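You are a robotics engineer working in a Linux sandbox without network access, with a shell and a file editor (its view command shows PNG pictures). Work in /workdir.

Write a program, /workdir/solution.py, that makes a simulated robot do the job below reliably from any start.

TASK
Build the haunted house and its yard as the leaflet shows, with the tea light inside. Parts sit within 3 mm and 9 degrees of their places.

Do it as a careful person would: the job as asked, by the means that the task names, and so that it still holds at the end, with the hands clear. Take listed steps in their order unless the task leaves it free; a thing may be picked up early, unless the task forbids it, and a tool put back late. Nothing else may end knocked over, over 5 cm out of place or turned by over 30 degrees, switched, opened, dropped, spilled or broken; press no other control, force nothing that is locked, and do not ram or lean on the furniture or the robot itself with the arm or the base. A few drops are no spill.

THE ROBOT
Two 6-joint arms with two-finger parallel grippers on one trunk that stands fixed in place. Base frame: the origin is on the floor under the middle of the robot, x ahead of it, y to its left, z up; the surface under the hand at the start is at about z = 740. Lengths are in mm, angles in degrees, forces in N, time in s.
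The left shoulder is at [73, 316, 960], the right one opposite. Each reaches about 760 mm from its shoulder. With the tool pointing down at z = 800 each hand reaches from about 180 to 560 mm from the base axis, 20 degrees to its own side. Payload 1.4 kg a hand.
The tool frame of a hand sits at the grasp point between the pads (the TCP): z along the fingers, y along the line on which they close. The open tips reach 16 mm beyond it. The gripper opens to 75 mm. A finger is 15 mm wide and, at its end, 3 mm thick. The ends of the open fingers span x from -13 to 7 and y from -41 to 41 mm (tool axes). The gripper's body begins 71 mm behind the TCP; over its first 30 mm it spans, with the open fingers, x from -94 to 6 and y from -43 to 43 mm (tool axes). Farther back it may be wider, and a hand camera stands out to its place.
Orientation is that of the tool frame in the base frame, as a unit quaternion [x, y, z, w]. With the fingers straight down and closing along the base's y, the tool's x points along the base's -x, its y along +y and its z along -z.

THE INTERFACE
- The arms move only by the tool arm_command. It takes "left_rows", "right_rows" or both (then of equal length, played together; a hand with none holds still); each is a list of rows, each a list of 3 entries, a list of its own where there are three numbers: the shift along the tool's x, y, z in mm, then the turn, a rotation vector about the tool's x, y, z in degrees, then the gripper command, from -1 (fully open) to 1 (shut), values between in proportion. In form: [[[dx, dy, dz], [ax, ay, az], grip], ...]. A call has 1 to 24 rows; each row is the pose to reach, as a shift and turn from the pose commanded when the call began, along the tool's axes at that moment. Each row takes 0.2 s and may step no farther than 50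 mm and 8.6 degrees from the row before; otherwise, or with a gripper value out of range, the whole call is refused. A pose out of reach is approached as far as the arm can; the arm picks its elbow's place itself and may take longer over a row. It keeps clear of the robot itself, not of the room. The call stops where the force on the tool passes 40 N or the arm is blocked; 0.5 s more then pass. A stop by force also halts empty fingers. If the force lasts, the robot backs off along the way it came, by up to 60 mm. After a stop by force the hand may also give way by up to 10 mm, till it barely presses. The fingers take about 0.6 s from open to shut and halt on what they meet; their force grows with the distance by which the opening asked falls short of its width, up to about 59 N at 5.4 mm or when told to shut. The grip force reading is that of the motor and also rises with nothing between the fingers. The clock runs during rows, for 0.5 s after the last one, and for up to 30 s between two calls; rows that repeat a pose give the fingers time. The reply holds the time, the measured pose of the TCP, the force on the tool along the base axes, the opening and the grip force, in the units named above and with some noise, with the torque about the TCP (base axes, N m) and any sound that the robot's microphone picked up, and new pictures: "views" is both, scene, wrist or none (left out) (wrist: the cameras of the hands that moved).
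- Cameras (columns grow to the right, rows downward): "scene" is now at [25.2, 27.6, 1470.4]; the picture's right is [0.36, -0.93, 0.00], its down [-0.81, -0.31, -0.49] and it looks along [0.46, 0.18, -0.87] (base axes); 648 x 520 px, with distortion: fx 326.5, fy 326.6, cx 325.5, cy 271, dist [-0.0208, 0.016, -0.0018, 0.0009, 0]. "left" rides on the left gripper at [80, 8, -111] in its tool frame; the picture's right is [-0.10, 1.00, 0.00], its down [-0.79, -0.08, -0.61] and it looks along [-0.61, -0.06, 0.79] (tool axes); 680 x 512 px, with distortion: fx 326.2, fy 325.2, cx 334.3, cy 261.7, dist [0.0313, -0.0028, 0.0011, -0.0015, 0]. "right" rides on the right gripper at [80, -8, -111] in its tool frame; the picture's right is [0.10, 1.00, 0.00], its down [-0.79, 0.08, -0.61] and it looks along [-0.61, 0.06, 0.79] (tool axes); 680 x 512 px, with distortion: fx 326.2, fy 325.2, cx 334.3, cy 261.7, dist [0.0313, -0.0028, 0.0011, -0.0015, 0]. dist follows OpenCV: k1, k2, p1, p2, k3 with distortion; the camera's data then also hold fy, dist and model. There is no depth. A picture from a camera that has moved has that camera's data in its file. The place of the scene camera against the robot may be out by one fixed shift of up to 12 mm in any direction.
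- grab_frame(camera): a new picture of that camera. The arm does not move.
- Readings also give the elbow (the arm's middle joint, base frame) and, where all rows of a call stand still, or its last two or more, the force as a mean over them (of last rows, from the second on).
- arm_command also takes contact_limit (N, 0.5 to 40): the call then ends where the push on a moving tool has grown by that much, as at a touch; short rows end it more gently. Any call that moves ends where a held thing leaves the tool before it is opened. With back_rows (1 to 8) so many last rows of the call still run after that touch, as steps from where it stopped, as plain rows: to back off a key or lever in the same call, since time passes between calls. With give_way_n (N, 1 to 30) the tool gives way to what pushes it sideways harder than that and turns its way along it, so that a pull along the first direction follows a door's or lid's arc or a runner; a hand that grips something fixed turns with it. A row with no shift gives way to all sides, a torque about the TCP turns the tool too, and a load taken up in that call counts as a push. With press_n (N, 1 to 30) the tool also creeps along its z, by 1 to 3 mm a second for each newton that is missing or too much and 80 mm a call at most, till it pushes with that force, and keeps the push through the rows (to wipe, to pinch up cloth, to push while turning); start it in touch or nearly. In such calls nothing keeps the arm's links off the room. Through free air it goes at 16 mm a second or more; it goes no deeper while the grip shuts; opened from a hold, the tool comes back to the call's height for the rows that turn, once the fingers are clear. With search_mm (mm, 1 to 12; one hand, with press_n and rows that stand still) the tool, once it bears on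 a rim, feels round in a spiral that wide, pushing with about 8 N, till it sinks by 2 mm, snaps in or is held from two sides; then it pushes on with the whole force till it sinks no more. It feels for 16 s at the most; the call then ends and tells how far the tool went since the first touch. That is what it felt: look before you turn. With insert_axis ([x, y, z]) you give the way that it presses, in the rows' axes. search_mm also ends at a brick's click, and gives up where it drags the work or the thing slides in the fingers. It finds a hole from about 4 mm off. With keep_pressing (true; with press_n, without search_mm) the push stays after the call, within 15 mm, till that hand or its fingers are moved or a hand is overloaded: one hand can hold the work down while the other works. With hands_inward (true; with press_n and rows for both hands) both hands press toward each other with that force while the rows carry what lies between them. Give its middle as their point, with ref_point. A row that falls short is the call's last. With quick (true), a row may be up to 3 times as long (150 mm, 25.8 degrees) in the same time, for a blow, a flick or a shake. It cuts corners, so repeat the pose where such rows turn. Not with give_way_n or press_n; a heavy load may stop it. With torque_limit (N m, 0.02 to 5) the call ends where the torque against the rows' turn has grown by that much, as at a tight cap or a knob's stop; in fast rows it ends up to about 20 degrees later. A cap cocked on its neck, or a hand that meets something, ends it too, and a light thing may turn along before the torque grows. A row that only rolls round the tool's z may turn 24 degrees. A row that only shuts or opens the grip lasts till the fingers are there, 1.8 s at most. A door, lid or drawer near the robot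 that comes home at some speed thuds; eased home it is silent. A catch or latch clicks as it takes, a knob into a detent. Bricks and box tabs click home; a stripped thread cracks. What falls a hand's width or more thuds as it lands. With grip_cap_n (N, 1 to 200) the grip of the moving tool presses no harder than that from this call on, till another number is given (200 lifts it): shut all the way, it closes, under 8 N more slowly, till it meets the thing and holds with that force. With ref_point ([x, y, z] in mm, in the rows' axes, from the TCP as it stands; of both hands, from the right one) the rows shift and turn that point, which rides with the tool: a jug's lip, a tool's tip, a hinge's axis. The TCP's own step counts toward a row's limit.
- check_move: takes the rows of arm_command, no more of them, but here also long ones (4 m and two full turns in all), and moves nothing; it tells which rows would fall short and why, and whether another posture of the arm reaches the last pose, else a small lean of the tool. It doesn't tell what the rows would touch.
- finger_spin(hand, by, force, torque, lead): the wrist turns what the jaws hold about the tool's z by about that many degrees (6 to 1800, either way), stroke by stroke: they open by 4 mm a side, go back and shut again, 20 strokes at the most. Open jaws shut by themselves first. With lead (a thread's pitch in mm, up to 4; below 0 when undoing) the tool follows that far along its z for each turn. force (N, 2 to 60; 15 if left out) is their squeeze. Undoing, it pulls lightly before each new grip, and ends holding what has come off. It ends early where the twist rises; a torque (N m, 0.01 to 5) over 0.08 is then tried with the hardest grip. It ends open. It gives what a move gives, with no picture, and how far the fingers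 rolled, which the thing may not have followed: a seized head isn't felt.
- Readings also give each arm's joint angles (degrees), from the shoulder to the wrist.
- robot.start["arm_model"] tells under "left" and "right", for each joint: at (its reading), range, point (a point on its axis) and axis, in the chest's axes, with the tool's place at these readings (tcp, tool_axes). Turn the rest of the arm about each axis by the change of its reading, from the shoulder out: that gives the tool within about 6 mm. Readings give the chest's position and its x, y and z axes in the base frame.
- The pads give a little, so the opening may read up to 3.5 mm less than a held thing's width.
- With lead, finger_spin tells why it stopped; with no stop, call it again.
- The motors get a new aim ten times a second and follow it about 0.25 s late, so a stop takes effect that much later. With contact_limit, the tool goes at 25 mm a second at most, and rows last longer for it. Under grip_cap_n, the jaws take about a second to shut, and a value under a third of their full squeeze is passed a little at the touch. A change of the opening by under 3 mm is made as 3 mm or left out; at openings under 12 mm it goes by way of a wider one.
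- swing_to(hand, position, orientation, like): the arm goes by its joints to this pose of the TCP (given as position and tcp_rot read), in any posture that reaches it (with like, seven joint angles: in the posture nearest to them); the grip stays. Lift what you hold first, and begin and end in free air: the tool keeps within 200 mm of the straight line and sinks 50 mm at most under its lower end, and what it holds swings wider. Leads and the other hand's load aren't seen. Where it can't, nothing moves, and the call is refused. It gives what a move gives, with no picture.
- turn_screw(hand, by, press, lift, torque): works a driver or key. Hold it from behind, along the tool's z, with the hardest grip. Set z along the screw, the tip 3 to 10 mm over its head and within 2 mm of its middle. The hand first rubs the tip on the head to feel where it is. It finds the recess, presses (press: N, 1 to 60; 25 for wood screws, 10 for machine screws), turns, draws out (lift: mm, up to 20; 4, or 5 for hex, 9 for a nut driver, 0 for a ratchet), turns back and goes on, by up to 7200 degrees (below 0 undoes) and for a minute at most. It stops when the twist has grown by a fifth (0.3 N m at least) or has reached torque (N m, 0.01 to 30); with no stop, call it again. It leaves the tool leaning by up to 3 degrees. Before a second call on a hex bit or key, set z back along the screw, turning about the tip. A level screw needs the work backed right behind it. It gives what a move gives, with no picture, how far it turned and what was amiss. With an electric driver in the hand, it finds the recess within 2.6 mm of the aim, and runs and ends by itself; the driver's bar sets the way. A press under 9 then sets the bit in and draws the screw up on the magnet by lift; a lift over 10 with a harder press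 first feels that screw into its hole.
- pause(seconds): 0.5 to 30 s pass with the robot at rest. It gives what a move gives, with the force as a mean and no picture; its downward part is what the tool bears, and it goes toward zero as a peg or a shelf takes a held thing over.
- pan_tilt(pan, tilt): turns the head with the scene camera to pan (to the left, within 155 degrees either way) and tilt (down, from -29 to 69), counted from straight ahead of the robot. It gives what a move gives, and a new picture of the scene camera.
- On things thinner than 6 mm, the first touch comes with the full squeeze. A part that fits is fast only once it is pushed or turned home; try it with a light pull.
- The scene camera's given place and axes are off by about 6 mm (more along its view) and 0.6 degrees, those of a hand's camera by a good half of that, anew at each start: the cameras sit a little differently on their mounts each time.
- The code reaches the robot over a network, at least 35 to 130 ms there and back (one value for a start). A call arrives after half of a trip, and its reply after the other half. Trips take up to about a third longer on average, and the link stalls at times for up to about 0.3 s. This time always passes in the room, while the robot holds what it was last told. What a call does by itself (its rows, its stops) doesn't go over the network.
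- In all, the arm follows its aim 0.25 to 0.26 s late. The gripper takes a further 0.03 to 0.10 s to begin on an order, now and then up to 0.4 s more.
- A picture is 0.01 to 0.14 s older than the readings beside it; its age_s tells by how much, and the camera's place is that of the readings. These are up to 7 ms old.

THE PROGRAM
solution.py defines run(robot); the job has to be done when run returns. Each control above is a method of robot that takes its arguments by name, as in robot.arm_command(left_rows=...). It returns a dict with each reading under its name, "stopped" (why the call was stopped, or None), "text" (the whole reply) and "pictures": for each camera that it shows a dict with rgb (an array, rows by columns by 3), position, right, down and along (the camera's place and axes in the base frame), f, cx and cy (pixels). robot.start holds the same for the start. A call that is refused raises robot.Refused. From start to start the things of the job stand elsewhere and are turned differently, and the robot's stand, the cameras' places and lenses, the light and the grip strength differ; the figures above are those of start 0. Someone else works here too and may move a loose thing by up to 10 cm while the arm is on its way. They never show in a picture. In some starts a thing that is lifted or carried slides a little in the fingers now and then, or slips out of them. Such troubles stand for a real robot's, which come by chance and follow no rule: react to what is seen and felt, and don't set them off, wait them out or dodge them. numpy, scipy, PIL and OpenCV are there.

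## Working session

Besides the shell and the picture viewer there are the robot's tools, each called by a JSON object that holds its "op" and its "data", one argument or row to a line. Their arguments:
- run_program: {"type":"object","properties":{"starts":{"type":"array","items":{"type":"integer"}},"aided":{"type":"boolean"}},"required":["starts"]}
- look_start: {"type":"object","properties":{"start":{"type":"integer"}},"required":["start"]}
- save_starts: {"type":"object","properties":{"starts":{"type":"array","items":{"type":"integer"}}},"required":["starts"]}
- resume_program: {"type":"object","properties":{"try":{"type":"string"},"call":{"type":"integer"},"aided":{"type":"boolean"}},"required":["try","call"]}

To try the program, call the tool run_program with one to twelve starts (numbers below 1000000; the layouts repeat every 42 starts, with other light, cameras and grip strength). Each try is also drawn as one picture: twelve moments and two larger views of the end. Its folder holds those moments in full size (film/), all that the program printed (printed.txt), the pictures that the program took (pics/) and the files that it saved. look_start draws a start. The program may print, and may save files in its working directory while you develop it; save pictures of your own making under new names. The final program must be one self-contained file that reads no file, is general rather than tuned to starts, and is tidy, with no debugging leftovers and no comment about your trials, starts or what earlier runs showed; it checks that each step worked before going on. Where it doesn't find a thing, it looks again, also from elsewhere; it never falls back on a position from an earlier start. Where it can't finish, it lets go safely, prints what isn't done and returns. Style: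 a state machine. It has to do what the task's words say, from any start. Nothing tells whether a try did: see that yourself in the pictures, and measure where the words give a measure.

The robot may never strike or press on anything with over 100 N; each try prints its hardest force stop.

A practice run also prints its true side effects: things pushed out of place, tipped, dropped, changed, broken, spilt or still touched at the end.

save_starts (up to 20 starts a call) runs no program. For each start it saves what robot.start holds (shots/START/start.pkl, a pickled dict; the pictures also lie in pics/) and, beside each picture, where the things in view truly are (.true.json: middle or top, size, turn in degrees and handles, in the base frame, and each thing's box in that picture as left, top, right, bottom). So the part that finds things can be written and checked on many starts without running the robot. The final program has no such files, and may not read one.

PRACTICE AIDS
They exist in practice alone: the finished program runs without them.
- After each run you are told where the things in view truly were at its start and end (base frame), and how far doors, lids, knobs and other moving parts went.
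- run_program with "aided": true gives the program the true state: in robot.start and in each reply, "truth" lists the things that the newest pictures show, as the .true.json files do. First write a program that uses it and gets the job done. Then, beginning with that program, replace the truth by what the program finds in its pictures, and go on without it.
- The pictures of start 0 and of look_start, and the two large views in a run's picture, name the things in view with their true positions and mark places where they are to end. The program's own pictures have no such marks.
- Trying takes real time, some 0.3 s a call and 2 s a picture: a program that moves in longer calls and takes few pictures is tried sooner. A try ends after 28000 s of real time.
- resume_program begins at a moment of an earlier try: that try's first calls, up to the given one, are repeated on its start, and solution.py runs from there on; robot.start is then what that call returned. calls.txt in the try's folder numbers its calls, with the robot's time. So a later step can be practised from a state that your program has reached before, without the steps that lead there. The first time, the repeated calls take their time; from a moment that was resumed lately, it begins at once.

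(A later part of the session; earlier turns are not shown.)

```bash
cd /workdir/dev/src; cat 10_geometry.py 20_models.py 25_bodies.py
```

```text
import math
from dataclasses import dataclass, field

import cv2
import numpy as np
from scipy.sparse.csgraph import dijkstra
from scipy.spatial import ConvexHull
from scipy.spatial.transform import Rotation

# --------------------------------------------------------------------------
# Poses (4 x 4 matrices; mm and degrees)
# --------------------------------------------------------------------------


def turn(axis, degrees):
    """Turn about a coordinate axis; an array of angles gives an array of poses."""
    angle = np.radians(degrees)
    i, j = (axis + 1) % 3, (axis + 2) % 3
    T = np.zeros(np.shape(angle) + (4, 4))
    T[..., axis, axis] = T[..., 3, 3] = 1
    T[..., i, i] = T[..., j, j] = np.cos(angle)
    T[..., j, i] = np.sin(angle)
    T[..., i, j] = -T[..., j, i]
    return T


def shift(x=0.0, y=0.0, z=0.0):
    T = np.eye(4)
    T[:3, 3] = x, y, z
    return T


def twist(v):
    """Pose from a shift and a rotation vector (six numbers, or rows of six)."""
    v = np.asarray(v, float)
    T = np.zeros(v.shape[:-1] + (4, 4))
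    if v.ndim == 1:
        T[:3, :3] = cv2.Rodrigues(np.radians(v[3:]))[0]
    else:
        T[:, :3, :3] = Rotation.from_rotvec(v[:, 3:], degrees=True).as_matrix()
    T[..., :3, 3] = v[..., :3]
    T[..., 3, 3] = 1
    return T


def untwist(T):
    vector = Rotation.from_matrix(T[..., :3, :3]).as_rotvec(degrees=True)
    return np.concatenate([T[..., :3, 3], vector], -1)


inv = np.linalg.inv


def apply(T, points):
    """Points (n, 3) moved by a pose, or by each of an array of poses."""
    return np.asarray(points, float) @ np.swapaxes(T[..., :3, :3], -1, -2) + T[..., None, :3, 3]


def norm(v):
    return np.linalg.norm(v, axis=-1)


def unit(v):
    return v / np.maximum(norm(v), 1e-9)[..., None]


def gap(A, B):
    """Distance and angle between two poses."""
    d = untwist(inv(A) @ B)
    return norm(d[..., :3]), norm(d[..., 3:])


def heading(T):
    return math.degrees(math.atan2(T[1, 0], T[0, 0]))


def flat(x, y, z, yaw):
    return shift(x, y, z) @ turn(2, yaw)


# --------------------------------------------------------------------------
# The robot
# --------------------------------------------------------------------------

SIDE = {"left": 1.0, "right": -1.0}
OTHER = {"left": "right", "right": "left"}
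SHOULDER = np.array([60.0, 300.0, 960.0])
SHOULDER_OUT, UPPER_ARM, FOREARM, ELBOW_OUT, WRIST = 20.0, 264.0, 245.0, 60.0, 73.7
HAND = np.array([44.1, 0.0, 166.5])
JOINT_RANGE = np.array([[-148, 173], [-88, 118], [2, 175], [-88, 88], [2, 178], [-118, 118.0]])
FULL_OPENING = 75.0
DOWN = turn(1, 180)


def links(hand, q):
    """Frames of the six joints and of the tool, for one posture or rows of them."""
    s, q = SIDE[hand], np.asarray(q, float)
    steps = (shift(*SHOULDER * (1, s, 1)) @ turn(2, -s * q[..., 0]),
             shift(x=SHOULDER_OUT) @ turn(1, q[..., 1]),
             shift(z=UPPER_ARM) @ turn(1, q[..., 2]),
             shift(-ELBOW_OUT, 0, FOREARM) @ turn(1, q[..., 3]),
             shift(z=WRIST) @ turn(0, s * (90 - q[..., 4])),
             turn(2, -s * q[..., 5]),
             shift(*HAND))
    frames = [steps[0]]
    for step in steps[1:]:
        frames.append(frames[-1] @ step)
    return frames


def forward(hand, q):
    return links(hand, q)[-1]


def backward(hand, T):
    """Joint angles for a tool pose or an array of them; NaN where it is too far."""
    s = SIDE[hand]
    wrist = T[..., :3, 3] - T[..., :3, :3] @ HAND - SHOULDER * (1, s, 1)
    azimuth = np.degrees(np.arctan2(wrist[..., 1], wrist[..., 0]))
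    local = turn(2, -azimuth) @ T
    pitch = np.degrees(np.arctan2(local[..., 0, 2], local[..., 2, 2])) % 360
    lean = np.degrees(np.arcsin(np.clip(-local[..., 1, 2], -1, 1)))
    rest = turn(0, -lean) @ turn(1, -pitch) @ local
    roll = np.degrees(np.arctan2(rest[..., 1, 0], rest[..., 0, 0]))
    out = norm(wrist[..., :2]) - SHOULDER_OUT - WRIST * np.sin(np.radians(pitch))
    up = wrist[..., 2] - WRIST * np.cos(np.radians(pitch))
    fore = math.hypot(FOREARM, ELBOW_OUT)
    cosine = (out**2 + up**2 - UPPER_ARM**2 - fore**2) / (2 * UPPER_ARM * fore)
    bend = np.arccos(np.where(abs(cosine) <= 1, cosine, np.nan))
    shoulder = np.degrees(np.arctan2(out, up) - np.arctan2(fore * np.sin(bend), UPPER_ARM + fore * cosine))
    elbow = np.degrees(bend + math.atan2(ELBOW_OUT, FOREARM))
    return np.stack([-s * azimuth, shoulder, elbow, pitch - shoulder - elbow, 90 - s * lean, -s * roll], -1)


def slack(q):
    """Degrees left to the nearest joint stop or to a stretched elbow; negative out of reach."""
    room = np.minimum(q - JOINT_RANGE[:, 0], JOINT_RANGE[:, 1] - q).min(-1)
    return np.nan_to_num(np.minimum(room, (q[..., 2] - 20) / 2), nan=-90.0)


def hand_weight_torques(hand, q):
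    frames = links(hand, q)
    middle = apply(frames[-1], [(-35, 0, -110)])[0]
    axes = [frames[j][:3, 1] for j in (1, 2, 3)] + [-SIDE[hand] * frames[4][:3, 0]]
    return np.array([axis @ np.cross(middle - frames[j + 1][:3, 3], (0, 0, -0.012))
                     for j, axis in enumerate(axes)])


def camera_mount(hand):
    return shift(80.4, 7.9 * SIDE[hand], -111.3) @ turn(2, 90 + 5.6 * SIDE[hand]) @ turn(0, -37.76)
# --------------------------------------------------------------------------
# The kit: every piece is a few extruded outlines
# --------------------------------------------------------------------------

TABLE_Z, BOARD, THICK, TAB, SLOT = 740.0, 12.0, 4.0, 7.7, 4.6


class Prism:
    """An outline with holes, extruded from `low` to `high` along the z of its frame.

    Cut edges are burnt dark. `face` tells how the faces look: "dark", "light" (lighter than
    anything seen in their holes), "lit" (lighter than all around), "painted" or "hidden".
    """

    CELL = 0.5

    def __init__(self, outline, low, high, face="painted", holes=(), frame=None, step=2.0, burnt=True):
        self.outline = np.asarray(outline, float)
        self.holes = [np.asarray(h, float)[::-1] for h in holes]
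        self.low, self.high, self.face, self.burnt = low, high, face, burnt
        self.frame = np.eye(4) if frame is None else frame
        rims = [self._rim(self.outline, step)] + [self._rim(h, 2.0) for h in self.holes]
        self.points, self.normals, self.lengths = (np.concatenate(x) for x in zip(*rims))
        self.in_hole = np.arange(len(self.points)) >= len(rims[0][0])
        self.box = np.array([np.r_[self.outline.min(0), low], np.r_[self.outline.max(0), high]])
        self.origin = self.box[0, :2] - 30
        size = np.int32((self.box[1, :2] + 30 - self.origin) / self.CELL)
        solid = np.zeros(size[::-1], np.uint8)
        cv2.fillPoly(solid, [np.int32(np.round((self.outline - self.origin) / self.CELL * 16))], 1, shift=4)
        self.field = self.CELL * (cv2.distanceTransform(1 - solid, cv2.DIST_L2, 5)
                                  - cv2.distanceTransform(solid, cv2.DIST_L2, 5) + solid)

    @staticmethod
    def _rim(corners, step):
        points, normals, lengths = [], [], []
        for a, b in zip(corners, np.roll(corners, -1, 0)):
            length = norm(b - a)
            if length < 1.2:
                continue
            along = (b - a) / length
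            count = max(1, round((length - 1.5) / step))
            at = 0.75 + (np.arange(count) + 0.5) * (length - 1.5) / count
            points += list(a + at[:, None] * along)
            normals += [(along[1], -along[0])] * count
            lengths += [length / count] * count
        return np.array(points), np.array(normals), np.array(lengths)

    def distance(self, points):
        """Signed distance of points given in the prism's frame."""
        cells = (points[..., :2] - self.origin) / self.CELL
        kept = np.clip(cells, 0, np.array(self.field.shape[::-1]) - 1.0)
        index = np.int32(kept + 0.5)
        side = self.field[index[..., 1], index[..., 0]] + 0.8 * self.CELL * norm(cells - kept)
        level = np.maximum(self.low - points[..., 2], points[..., 2] - self.high)
        return np.where((side > 0) & (level > 0), np.hypot(side, level), np.maximum(side, level))

    def hides(self, points, eye, margin):
        """Which of the points lie behind this prism, seen from the eye (all in its frame)."""
        first, last = ray_in_box(points, eye, self.box + [[-margin], [margin]])
        hit = np.flatnonzero(first < last)
        hidden = np.zeros(len(points), bool)
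        at = first[hit, None] + (last - first)[hit, None] * np.linspace(0.02, 0.98, 16)
        probes = points[hit, None] + at[..., None] * (eye - points[hit])[:, None]
        hidden[hit] = self.distance(probes).min(1) < margin
        return hidden

    def edges(self, eye):
        """Edges facing the eye: points, tangents, way to the brighter side, whether that is known, length."""
        facing = ((eye[:2] - self.points) * self.normals).sum(1) > 0
        out = np.c_[self.normals, np.zeros(len(facing))]
        along = np.cross((0, 0, 1.0), out)
        found = []
        for level, up in ((self.low, -1.0), (self.high, 1.0)):
            points = np.c_[self.points, np.full(len(facing), level)]
            if (eye[2] - level) * up <= 0:
                keep, bright, known = facing & ~self.in_hole, np.tile((0, 0, up), (len(out), 1)), self.burnt
            elif self.face == "dark":
                keep, bright, known = ~facing, out, True
            else:
                keep, bright = np.ones_like(facing), -out
                known = (facing & self.burnt) | (self.in_hole & (self.face == "light")) | (self.face == "lit")
            known = np.broadcast_to(known, keep.shape)
            found.append((points[keep], along[keep], bright[keep], known[keep], self.lengths[keep]))
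        sides = unit(np.roll(self.outline, -1, 0) - self.outline) @ [[0, -1], [1, 0]]
        before = np.roll(sides, 1, 0)
        sight = eye[:2] - self.outline
        convex = before[:, 0] * sides[:, 1] - before[:, 1] * sides[:, 0] > 0
        grazed = np.flatnonzero(convex & ((sight * sides).sum(1) * (sight * before).sum(1) < 0))
        count = max(3, round((self.high - self.low) / 2))
        for part in (np.arange(count) + 1) / (count + 1):
            n = len(grazed)
            found.append((np.c_[self.outline[grazed], np.full(n, self.low + part * (self.high - self.low))],
                          np.tile((0, 0, 1.0), (n, 1)), np.c_[(sides + before)[grazed], np.zeros(n)],
                          np.full(n, self.burnt), np.full(n, 2.0)))
        return [np.concatenate(x) for x in zip(*found)]


def ray_in_box(points, eye, box):
    """The stretch of each way from a point (0) to the eye (1) that lies in a box."""
    way = eye - points
    way = np.where(abs(way) < 1e-9, 1e-9, way)
    a, b = (box[0] - points) / way, (box[1] - points) / way
    return np.maximum(np.minimum(a, b).max(-1), 0), np.minimum(np.maximum(a, b).min(-1), 1)


def mirrored(half):
    """A closed outline from its right half, listed from the bottom up."""
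    return list(half) + [(-x, z) for x, z in reversed(half) if x > 1e-6]


def arc(x, y, rx, ry, first, last, count):
    return [(x + rx * math.cos(a), y + ry * math.sin(a)) for a in np.radians(np.linspace(first, last, count))]


def circle(x, y, r, count=24):
    return arc(x, y, r, r, 0, 360 - 360 / count, count)


def oblong(x, y, width, depth):
    return [(x + i * width / 2, y + j * depth / 2) for i, j in ((-1, -1), (1, -1), (1, 1), (-1, 1))]


def tab(half):
    return [(half - 1.5, 0), (half, 1.5), (half, TAB)]


def slit(x, mouth, end):
    """A cross-lap slit with a flared mouth, from left to right."""
    flare = mouth + math.copysign(2.3, end - mouth)
    return [(x - 3.6, mouth), (x - 2.3, flare), (x - 2.3, end), (x + 2.3, end), (x + 2.3, flare), (x + 3.6, mouth)]


def plate(outline, face="painted", holes=()):
    """An upright plate: x along it, y across it, z up from its foot."""
    return [Prism(outline, -THICK / 2, THICK / 2, face, holes, turn(0, 90))]


def gable(half_tab, holes):
    return plate(mirrored(tab(half_tab) + slit(42, TAB, 42.7) + [
        (54, TAB), (54, 77.7), (35.8, 93.9), (39.2, 97.7), (39, 99.8), (29.7, 108.1), (27.6, 108.2),
        (24.2, 104.2), (3.4, 122.7), (2.3, 120.7), (2.3, 110.7)]), holes=holes)


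SHAPES = {
    "wall": plate(mirrored(tab(19) + [(54, TAB), (54, 77.7)] + slit(42, 77.7, 42.4)[::-1])),
    "door gable": gable(23, [[(-10.7, 13.5), (10.7, 13.5)] + arc(0, 44.5, 10.7, 10.7, 0, 180, 7)]),
    "window gable": gable(15, [circle(0, 85.7, 9.2, 14)]),
    "ridge": plate([(-63.5, 0)] + slit(-52, 0, 10.8) + slit(32, 0, 10.8) + [(63.5, 0), (63.5, 39)]
                   + slit(52, 39, 27.2)[::-1]
                   + [p for x in (30.8, 16.5, 2.2, -12.1) for p in ((x + 4.3, 39), (x, 44.5), (x - 4.3, 39))]
                   + [(-26, 39), (-26, 56.6), (-23, 56.6), (-23, 63), (-47, 63), (-47, 56.6), (-44, 56.6),
                      (-44, 39), (-63.5, 39)]),
    "bat": plate(mirrored(slit(0, 0, 11.8)[3:] + [
        (8.3, 0), (11, 11.4), (19.4, 9.2), (23.4, 16), (31.8, 15), (36.8, 24.4), (28.2, 36.6), (16.4, 37.8),
        (9.2, 31.4), (7.2, 42), (3, 35.8)]), "dark"),
    "forked tree": plate(mirrored(tab(10) + [
        (15.5, TAB), (9.4, 20.5), (9.4, 57.5), (24, 77), (32, 83), (34.3, 86.5), (32, 89.5), (25, 87), (25, 109),
        (21, 111), (17.5, 109), (17, 80), (6.5, 65.5), (3.8, 65), (2.3, 62), (2.3, 37.5)]), "dark"),
    "tall tree": plate(mirrored(slit(0, 0, 30.5)[3:] + [
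        (16.5, 0), (9.5, 16), (9.5, 68), (20, 79.5), (30, 81), (32, 84.5), (29.5, 87.5), (19, 85.5), (8.6, 76),
        (6.4, 91), (19.3, 106.5), (18, 110.5), (14.7, 110.3), (5.6, 100), (3.6, 122)]), "dark"),
    "fence": plate(mirrored(tab(27.2) + [(36.5, TAB)] + [
        p for x in (32, 19.2, 6.4) for p in ((x + 4.5, 39), (x + 4.5, 40.7), (x, 46.7), (x - 4.5, 40.7), (x - 4.5, 39))])),
    "ghost": plate(mirrored(tab(12) + [(18.5, TAB), (16.2, 35), (25, 42), (26, 45.5), (23, 48.5), (14.7, 45.3)]
                            + arc(0, 51.5, 14.5, 14.5, 0, 90, 6))),
    "pumpkin": plate(mirrored(tab(15.7) + arc(7, 25, 18, 19, -55, 90, 9) + [(3.3, 43.6), (3.3, 52)])),
    "gravestone": plate(mirrored(tab(7.5) + [(13.5, TAB)] + arc(0, 34.2, 13.5, 13.5, 0, 90, 6))),
}

HOUSE = (-35.0, 42.0)
BASE_SLOTS = [(-35, 84, 30.6, SLOT), (-35, 0, 46.6, SLOT), (-77, 42, SLOT, 38.6), (7, 42, SLOT, 38.6),
              (74, 55, 20.6, SLOT), (48, -18, 15.6, SLOT), (92, -18, 15.6, SLOT), (22, -58, 32, SLOT),
              (70, -96, 55, SLOT), (-70, -96, 55, SLOT), (-85, -52, 24.6, SLOT)]
SHAPES["base"] = [Prism(oblong(0, 0, 228, 220), -BOARD, 0, "light",
                        [oblong(*s) for s in BASE_SLOTS] + [circle(*HOUSE, 20.3)], step=6)]

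ROOF_SLOPE, DORMER = 41.63, 16.0
SHAPES["roof board"] = [  # x down the slope from the slots' middle, z up from the underside
    Prism([(-32.1, -52)] + [p for y in np.arange(-45.5, 46, 13) for p in arc(36.9, y, 6.5, 6.5, -90, 60, 6)]
          + [(36.9, 52), (-32.1, 52)], 0, THICK, "dark", [oblong(0, y, 15.6, SLOT) for y in (-42, 42)]),
    Prism(oblong(1, 0, 26, 24), THICK, THICK + DORMER, "hidden"),
    Prism(oblong(1, 0, 23, 21), THICK + DORMER, THICK + DORMER + 0.1, "lit")]
SHAPES["tea light"] = [Prism(circle(0, 0, 19, 32), 0, 18, "lit", burnt=False),
                       Prism(circle(0, 0, 4.5, 10), 18, 37, "hidden")]
SHAPES["rack"] = [Prism(oblong(0, 0, 260, 290), -BOARD, 0, step=6)]


def kind_of(name):
    return next(kind for kind in SHAPES if kind in name)


def skin_of(kind):
    """Points on a piece's edges."""
    return np.concatenate([apply(prism.frame, np.c_[rim, np.full(len(rim), level)])
                           for prism in SHAPES[kind] for level in (prism.low, prism.high)
                           for rim in (prism.outline, prism.points[~prism.in_hole][::2])])


SKINS = {kind: skin_of(kind) for kind in SHAPES}


# --------------------------------------------------------------------------
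# The room that the robot takes up
# --------------------------------------------------------------------------


class Hull:
    """A convex solid, given by its corners."""

    def __init__(self, corners, spacing):
        self.corners = np.array(corners, float)
        hull = ConvexHull(self.corners)
        self.planes = np.unique(hull.equations.round(4), axis=0)
        dense = []
        for a, b, c in self.corners[hull.simplices]:
            n = int(max(norm(b - a), norm(c - a), norm(c - b)) * 3 / spacing) + 1
            dense += [a + (b - a) * i / n + (c - a) * j / n for i in range(n + 1) for j in range(n + 1 - i)]
        dense = np.array(dense)
        skin, far = list(self.corners), norm(dense[:, None] - self.corners).min(1)
        while far.max() > 0.7 * spacing:
            skin.append(dense[far.argmax()])
            far = np.minimum(far, norm(dense - skin[-1]))
        self.skin = np.array(skin)

    def distance(self, points):
        return (points @ self.planes[:, :3].T + self.planes[:, 3]).max(-1)

    def hides(self, points, eye, margin):
        here = points @ self.planes[:, :3].T + self.planes[:, 3] - margin
        there = self.planes[:, :3] @ eye + self.planes[:, 3] - margin
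        cut = here / np.where(here == there, 1e-9, here - there)
        first = np.where(here > 0, np.where(there > 0, 2, cut), 0).max(1)
        return first < np.where((here <= 0) & (there > 0), cut, 1).min(1)


def block(x, y, z):
    return [(i, j, k) for i in x for j in y for k in z]


FINGER_CUTS = [block((-5, 6.5), (0, 2.5), (15.5,)), block((-22, 6.5), (0, 6), (-9,)),
               block((-58, 6.5), (0, 23), (-52,)), block((-94, 6.5), (0, 29), (-71,))]
FINGER = [Hull(a + b, spacing) for a, b, spacing in zip(FINGER_CUTS, FINGER_CUTS[1:], (5, 9, 13))]
HOUSING = [Hull(block((-94, 6), (-46, 46), (-101, -66)), 14),
           Hull([(x, y, z) for x, y in circle(-44, 0, 36, 8) for z in (-175, -101)], 20)]
CAMERA_BOX = block((-15, 15), (-15, 15), (-28, 2))
CAMERA = {hand: [Hull(apply(camera_mount(hand), CAMERA_BOX), 12),
                 Hull(block((-10,), (-6, 8), (-140, -124)) + list(apply(camera_mount(hand), block((-8, 8), (-8, 8), (-14,)))), 16)]
          for hand in SIDE}


def hand_solids(hand, opening):
    """The hand's solids, each with its frame in the tool's."""
    jaws = [np.diag([1.0, side, 1, 1]) @ shift(y=opening / 2) for side in (1, -1)]
    return [(hull, jaw) for jaw in jaws for hull in FINGER] + [(hull, np.eye(4)) for hull in HOUSING + CAMERA[hand]]


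def hand_skin(hand, opening):
    return np.concatenate([apply(frame, hull.skin) for hull, frame in hand_solids(hand, opening)])


ARM_BALLS = ([(1, (0, 0, z), 42) for z in (0, 55, 110, 165, 215)] + [(2, (0, 0, 0), 55), (2, (-55, 0, 15), 55)]
             + [(2, (-60, 0, z), 42) for z in (70, 115, 160, 200)] + [(3, (0, 0, 0), 48), (3, (0, 0, 36), 48), (3, (-58, 0, 70), 44), (4, (0, 0, 0), 42)])
ARM_RADII = np.array([radius for _, _, radius in ARM_BALLS], float)


def arm_balls(frames):
    return np.stack([apply(frames[link], [point])[..., 0, :] for link, point, _ in ARM_BALLS], -2)
```

```bash
cd /workdir/dev/src; cat 28_kit.py 30_belief.py 35_room.py
```

```text
# --------------------------------------------------------------------------
# The leaflet
# --------------------------------------------------------------------------

RACK_DEPTH, RECESS_DEPTH = 8.0, 8.0
STOCK = {  # where the plates stand in the two racks
    "left rack": {"door gable": (-68, 105, 0), "window gable": (68, 105, 0), "forked tree": (-60, 20, 0),
                  "tall tree": (60, 20, 0), "left wall": (-68, -55, 0), "right wall": (68, -55, 0),
                  "ridge": (-54.3, -120, 180), "bat": (80, -120, 0)},
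    "right rack": {"left gravestone": (-105, 30, 0), "ghost": (-35, 30, 0), "right gravestone": (30, 30, 0),
                   "pumpkin": (98, 30, 0), "left fence": (-60, 100, 0), "right fence": (60, 100, 0)},
}


@dataclass
class Step:
    name: str
    place: np.ndarray  # in the base's frame
    stroke: float  # from where the piece first meets its mates to its place
    mates: tuple = ("base",)


def roof_place(yaw):
    return flat(*HOUSE, 118, yaw) @ turn(1, ROOF_SLOPE) @ shift(x=40.3)


WALLS, GABLES = ("left wall", "right wall"), ("door gable", "window gable")
STEPS = [
    Step("tea light", flat(*HOUSE, -RECESS_DEPTH, 0), RECESS_DEPTH),
    Step("left wall", flat(-77, 42, -TAB, 90), TAB),
    Step("right wall", flat(7, 42, -TAB, 90), TAB),
    Step("window gable", flat(-35, 84, -TAB, 0), 70, WALLS + ("base",)),
    Step("door gable", flat(-35, 0, -TAB, 0), 70, WALLS + ("base",)),
    Step("ridge", flat(-35, 32, 92.2, -90), 22.8, GABLES),
    Step("left roof board", roof_place(180), 6.5, GABLES),
    Step("right roof board", roof_place(0), 6.5, GABLES),
    Step("bat", flat(-35, -20, 107.6, 0), 23.6, ("ridge",)),
    Step("forked tree", flat(74, 55, -TAB, 0), TAB),
    Step("tall tree", flat(74, 55, 0, 90), 57.3, ("forked tree", "base")),
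    Step("pumpkin", flat(22, -58, -TAB, 0), TAB),
    Step("ghost", flat(-85, -52, -TAB, 0), TAB),
    Step("left gravestone", flat(48, -18, -TAB, 0), TAB),
    Step("right gravestone", flat(92, -18, -TAB, 0), TAB),
    Step("left fence", flat(-70, -96, -TAB, 0), TAB),
    Step("right fence", flat(70, -96, -TAB, 0), TAB),
]
# --------------------------------------------------------------------------
# What is known: one Kalman filter over the arms' errors and the things' poses
# --------------------------------------------------------------------------

ARM_ERRORS = {  # block: spread before anything is seen
    "stand": [2.5, 2.5, 1.5, 0.2, 0.2, 0.3],
    "zero": [0.7, 1.0, 1.0, 2.0, 2.0, 3.0],
    "gain": [0.15, 0.3, 0.2, 0.25, 0.25, 0.15],
    "sag": [0.1, 0.15, 0.4, 0.5],
    "wobble": [0.04, 0.04, 0.05, 0.15, 0.1, 0.12],
    "mount": [2.3, 2.0, 4.5, 0.3, 0.3, 0.3],
}
MIDDLE_POSTURE = np.array([0, 40, 70, 60, 90, 0.0])
BACKLASH = 0.125


@dataclass
class Thing:
    kind: str
    parent: str  # a thing, a hand or None for the room
    nominal: np.ndarray


@dataclass
class ArmState:
    reading: np.ndarray = None
    joints: np.ndarray = None
    opening: float = FULL_OPENING
    force: np.ndarray = None
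    play: float = 0.0  # how far the first joint's link trails its motor


class Belief:
    def __init__(self):
        self.blocks, self.x, self.P = {}, np.zeros(0), np.zeros((0, 0))
        self.things, self.keep_out = {}, []
        self.arms = {hand: ArmState() for hand in SIDE}
        for hand in SIDE:
            for block, spread in ARM_ERRORS.items():
                self.restart((hand, block), spread)
        self.restart(("scene", "mount"), [7, 7, 10, 0.6, 0.6, 0.6])

    def restart(self, key, spread):
        if key not in self.blocks:
            self.blocks[key] = np.arange(len(spread)) + len(self.x)
            self.x, self.P = np.pad(self.x, (0, len(spread))), np.pad(self.P, (0, len(spread)))
        at = self.blocks[key]
        self.x[at] = self.P[at] = self.P[:, at] = 0
        self.P[at, at] = np.square(spread)

    def loosen(self, name, spread):
        at = self.blocks[name]
        self.P[at, at] += np.square(spread)

    def spread(self, name):
        at = self.blocks[name]
        return np.sqrt(self.P[at, at])

    def put(self, name, parent, pose, spread):
        """Believe a thing to be at a pose in its parent's frame."""
        self.things[name] = Thing(kind_of(name), parent, pose)
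        self.restart(name, spread)

    def attach(self, name, parent, spread):
        self.put(name, parent, inv(self.pose(parent)) @ self.pose(name), spread)

    def children(self, parent):
        return [name for name, thing in self.things.items() if thing.parent == parent]

    def read(self, reply):
        for hand, arm in self.arms.items():
            if hand + "_position" not in reply:
                continue
            reading = shift(*reply[hand + "_position"])
            reading[:3, :3] = Rotation.from_quat(reply[hand + "_tcp_rot"]).as_matrix()
            joints = np.delete(np.array(reply[hand + "_joint angles"], float), 2)
            if arm.joints is not None:
                self._follow(hand, joints - arm.joints)
            arm.reading, arm.joints = reading, joints
            arm.opening = reply[hand + "_grip_width"]
            arm.force = np.array(reply[hand + "_contact_force"], float)

    def _follow(self, hand, moved):
        """A moving arm takes up its backlash and forgets its last small errors."""
        arm = self.arms[hand]
        arm.play = float(np.clip(arm.play - moved[0], -BACKLASH, BACKLASH))
        kept = np.exp(-np.maximum(abs(moved) - 0.1, 0) / 3 - max(norm(moved) - 0.2, 0) / 25)
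        at = self.blocks[hand, "wobble"]
        self.x[at] *= kept
        self.P[at] *= kept[:, None]
        self.P[:, at] *= kept
        self.P[at, at] += (1 - kept**2) * np.square(ARM_ERRORS["wobble"])

    def correction(self, hand, q, x=None, play=0.0):
        """The pose that turns a tool reading at this posture into the tool's true pose."""
        x = self.x if x is None else x
        part = {block: x[..., self.blocks[hand, block]] for block in ARM_ERRORS}
        true = q + part["zero"] + part["wobble"] + part["gain"] * np.radians(q - MIDDLE_POSTURE)
        true[..., 0] += play
        true[..., 1:5] += part["sag"] * hand_weight_torques(hand, q)
        shoulder = shift(*SHOULDER * (1, SIDE[hand], 1))
        return shoulder @ twist(part["stand"]) @ inv(shoulder) @ forward(hand, true) @ inv(forward(hand, q))

    def pose(self, name, x=None):
        """True pose of a thing or a tool in the room; rows of states give an array of poses."""
        x = self.x if x is None else x
        if name is None:
            return np.eye(4)
        if name in SIDE:
            arm = self.arms[name]
            return self.correction(name, arm.joints, x, arm.play) @ arm.reading
        return self.pose(self.things[name].parent, x) @ self.local(name, x)

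    def local(self, name, x=None):
        return self.things[name].nominal @ twist((self.x if x is None else x)[..., self.blocks[name]])

    def mount(self, hand, x=None):
        return camera_mount(hand) @ twist((self.x if x is None else x)[..., self.blocks[hand, "mount"]])

    def camera(self, picture, x=None):
        x = self.x if x is None else x
        if picture.camera in SIDE:
            return self.pose(picture.camera, x) @ self.mount(picture.camera, x)
        return picture.given @ twist(x[..., self.blocks["scene", "mount"]])

    def reading_for(self, hand, true):
        """What the arm reads when its tool is truly at this pose."""
        reading = true
        for _ in range(3):
            q = backward(hand, reading)
            if np.isnan(q).any():
                q = self.arms[hand].joints if reading is true else last
            reading, last = inv(self.correction(hand, q, play=self.arms[hand].play)) @ true, q
        return reading

    def predict(self, relation):
        """A pose that depends on the state: its value, Jacobian and covariance."""
        poses = relation(np.vstack([self.x, self.x + 1e-3 * np.eye(len(self.x))]))
        H = untwist(inv(poses[0]) @ poses[1:]).T / 1e-3
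        return poses[0], H, H @ self.P @ H.T + np.diag([1e-3] * 3 + [1e-4] * 3)

    def learn(self, relation, H, prior, found, posterior):
        """Take over the pose and covariance that a measurement gave for a relation."""
        gain = self.P @ H.T @ inv(prior)
        for _ in range(3):
            self.x = self.x + gain @ untwist(inv(relation(self.x)) @ found)
        self.P = self.P - gain @ (prior - posterior) @ gain.T
        self.P = (self.P + self.P.T) / 2
# --------------------------------------------------------------------------
# The room at one moment: what is in the way of a hand or of a camera
# --------------------------------------------------------------------------

FAR = 30.0  # clearances are not told apart beyond this
ROBOT_BOXES = np.array([[(-90, -450, 780), (185, 450, 860)], [(-70, -30, 860), (10, 50, 1600)]], float)
HOME = np.array([-8, -5, 100, 62, 90, -8.0])


def box_distance(points, box):
    beyond = np.maximum(box[0] - points, points - box[1])
    return norm(np.maximum(beyond, 0)) + np.minimum(beyond.max(-1), 0)


class Room:
    def __init__(self, belief):
        self.belief = belief
        self.poses = {name: belief.pose(name) for name in belief.things}
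        self.tools = {hand: belief.pose(hand) for hand in SIDE}
        self.postures = {hand: arm.joints for hand, arm in belief.arms.items()}
        self.openings = {hand: arm.opening for hand, arm in belief.arms.items()}
        self.loads = {hand: belief.children(hand) for hand in SIDE}
        self.keep_out = list(belief.keep_out)

    def suppose(self, hand, tool, opening=None):
        """Imagine a hand, with its load, at another pose."""
        for name in self.loads[hand]:
            self.poses[name] = tool @ inv(self.tools[hand]) @ self.poses[name]
        self.tools[hand], self.postures[hand] = tool, backward(hand, tool)
        self.openings[hand] = self.openings[hand] if opening is None else opening
        return self

    def solids(self, skip=()):
        return [(name, prism, pose @ prism.frame) for name, pose in self.poses.items() if name not in skip
                for prism in SHAPES[kind_of(name)]]

    def distances(self, points, skip=()):
        """Distance of each point (n, 3) to the things and to the table."""
        least = np.minimum(points[:, 2] - TABLE_Z, FAR)
        for _, prism, frame in self.solids(skip):
            corners = apply(frame, block(*prism.box.T))
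            low, high = corners.min(0) - FAR, corners.max(0) + FAR
            near = np.flatnonzero(points[:, 2] < high[2])
            near = near[((points[near] > low) & (points[near] < high)).all(1)]
            least[near] = np.minimum(least[near], prism.distance(apply(inv(frame), points[near])))
        return least

    def clearance(self, hand, tools, opening=None, skip=(), alone=False, rough=False):
        """Least room round an arm, its hand and its load, for each of an array of tool poses."""
        opening = self.openings[hand] if opening is None else opening
        skin = np.concatenate([hand_skin(hand, opening)] + [
            apply(inv(self.tools[hand]) @ self.poses[name], SKINS[kind_of(name)]) for name in self.loads[hand]])
        skip = [*skip, *self.loads[hand], *(self.loads[OTHER[hand]] if alone else ())]
        points = apply(tools, skin[::3] if rough else skin)
        least = self.distances(points.reshape(-1, 3), skip).reshape(points.shape[:2]).min(1)
        few = points[:, ::1 if rough else 3]
        balls = arm_balls(links(hand, np.nan_to_num(backward(hand, tools))))
        boxes = [(np.eye(4), box) for box in ROBOT_BOXES] + self.keep_out
        for frame, box in boxes:
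            least = np.minimum(least, box_distance(apply(inv(frame), few), box).min(1))
        for frame, box in boxes + [(frame, prism.box) for _, prism, frame in self.solids(skip)]:
            least = np.minimum(least, (box_distance(apply(inv(frame), balls[:, 2:]), box) - ARM_RADII[2:]).min(1))
        own = norm(few[:, :, None] - balls[:, None, :10]) - ARM_RADII[:10] + 10
        least = np.minimum(least, own.min((1, 2)))
        return least if alone else np.minimum(least, self._from_other_arm(hand, few, balls))

    def _from_other_arm(self, hand, points, balls):
        other = OTHER[hand]
        theirs = arm_balls(links(other, self.postures[other]))
        apart = norm(balls[:, :, None] - theirs) - ARM_RADII[:, None] - ARM_RADII
        least = np.minimum(apart.min((1, 2)), (norm(points[:, :, None] - theirs) - ARM_RADII).min((1, 2)))
        for hull, frame in hand_solids(other, self.openings[other]):
            back = inv(self.tools[other] @ frame)
            least = np.minimum(least, hull.distance(apply(back, points)).min(1))
            least = np.minimum(least, (hull.distance(apply(back, balls)) - ARM_RADII).min(1))
        return least - 10

    def hidden(self, points, eye, camera, skip=(), snug=()):
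        """Which points an eye does not see. Things in `snug` may touch the points."""
        hidden = np.zeros(len(points), bool)
        for name, prism, frame in self.solids(skip):
            back = inv(frame)
            hidden |= prism.hides(apply(back, points), apply(back, [eye])[0], -0.35 if name in snug else 1.0)
        for box in ROBOT_BOXES[:1]:
            hidden |= np.less(*ray_in_box(points, eye, box))
        for hand in SIDE:
            for hull, frame in hand_solids(hand, self.openings[hand])[:-2 if hand == camera else None]:
                back = inv(self.tools[hand] @ frame)
                hidden |= hull.hides(apply(back, points), apply(back, [eye])[0], 1.0 if hand == camera else 2.5)
            balls = arm_balls(links(hand, self.postures[hand])) - eye
            ways = points - eye
            along = np.clip(ways @ balls.T / (ways**2).sum(1)[:, None], 0, 1)
            hidden |= (norm(along[..., None] * ways[:, None] - balls) < ARM_RADII).any(1)
        return hidden

    def edges_seen(self, name, view, camera, lens):
        """The edges of a thing that a camera at the pose `view` shows."""
        pose = self.poses[name]
        edges = facing_edges(SHAPES[kind_of(name)], (inv(pose) @ view)[:3, 3])
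        points = apply(inv(view) @ pose, edges.points)
        edges = edges[lens.shows(lens.project(points)) & (points[:, 2] > 30)]
        snug = [self.belief.things[name].parent]
        return edges[~self.hidden(apply(pose, edges.points), view[:3, 3], camera, [name], snug)]

    def route(self, hand, goal, rng, margin=14.0):
        """Postures that lead to the goal with room to spare, or None."""
        ends = np.array([self.postures[hand], goal])
        tools = forward(hand, ends)
        lean = self.belief.correction(hand, ends[0])
        at_ends = self.clearance(hand, lean @ tools)

        def free(a, b):
            count = int(way_length(hand, a, b) / 14) + 2
            way = forward(hand, a + np.linspace(0, 1, count)[:, None] * (b - a))
            need = np.minimum(margin, np.min([at_ends[i] - 2 + 0.15 * gap(tools[i], way)[0] for i in (0, 1)], 0))
            return all((self.clearance(hand, lean @ way[k::3]) >= need[k::3]).all() for k in range(min(3, count)))

        nodes = [*ends, HOME]
        for q, tool in zip(ends, tools):
            nodes += [q - (0, lift, 0, 0, 0, 0) for lift in (7, 18, 35)]
            nodes += [backward(hand, T) for T in (shift(z=40) @ tool, shift(z=100) @ tool, tool @ shift(z=-50))]
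        known = {}
        for _ in range(4):
            nodes = nodes[:2] + [q for q in nodes[2:] if slack(q) > 2]
            way = lazy_search(np.array(nodes), free, known)
            if way is not None:
                return [nodes[i] for i in way[1:]]
            more = ends[rng.integers(0, 2, 40)] + rng.normal(0, 18, (40, 6)) - (0, 15, 0, 0, 0, 0)
            more = more[slack(more) > 2]
            nodes += list(more[self.clearance(hand, lean @ forward(hand, more)) > margin][:8])
        return None


def way_length(hand, a, b):
    """About how far the hand's farthest point goes between two postures."""
    distances, angles = gap(*(lambda way: (way[:-1], way[1:]))(forward(hand, a + np.linspace(0, 1, 5)[:, None] * (b - a))))
    return distances.sum() + 1.5 * angles.sum()


def lazy_search(nodes, free, known, most=40):
    """Shortest way from node 0 to node 1; only the links that it would use are checked."""
    lengths = norm((nodes[:, None] - nodes) * (1, 1, 1, 0.6, 0.6, 0.4)) + 5
    for _ in range(most):
        for (i, j), is_free in known.items():
            lengths[i, j] = lengths[j, i] = lengths[i, j] if is_free else np.inf
        costs, before = dijkstra(lengths, indices=0, return_predecessors=True)
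        if np.isinf(costs[1]):
            return None
        way = [1]
        while way[0] != 0:
            way.insert(0, before[way[0]])
        for link in (tuple(sorted(pair)) for pair in zip(way, way[1:])):
            if link not in known:
                known[link] = free(nodes[link[0]], nodes[link[1]])
            if not known[link]:
                break
        else:
            return way
    return None
```

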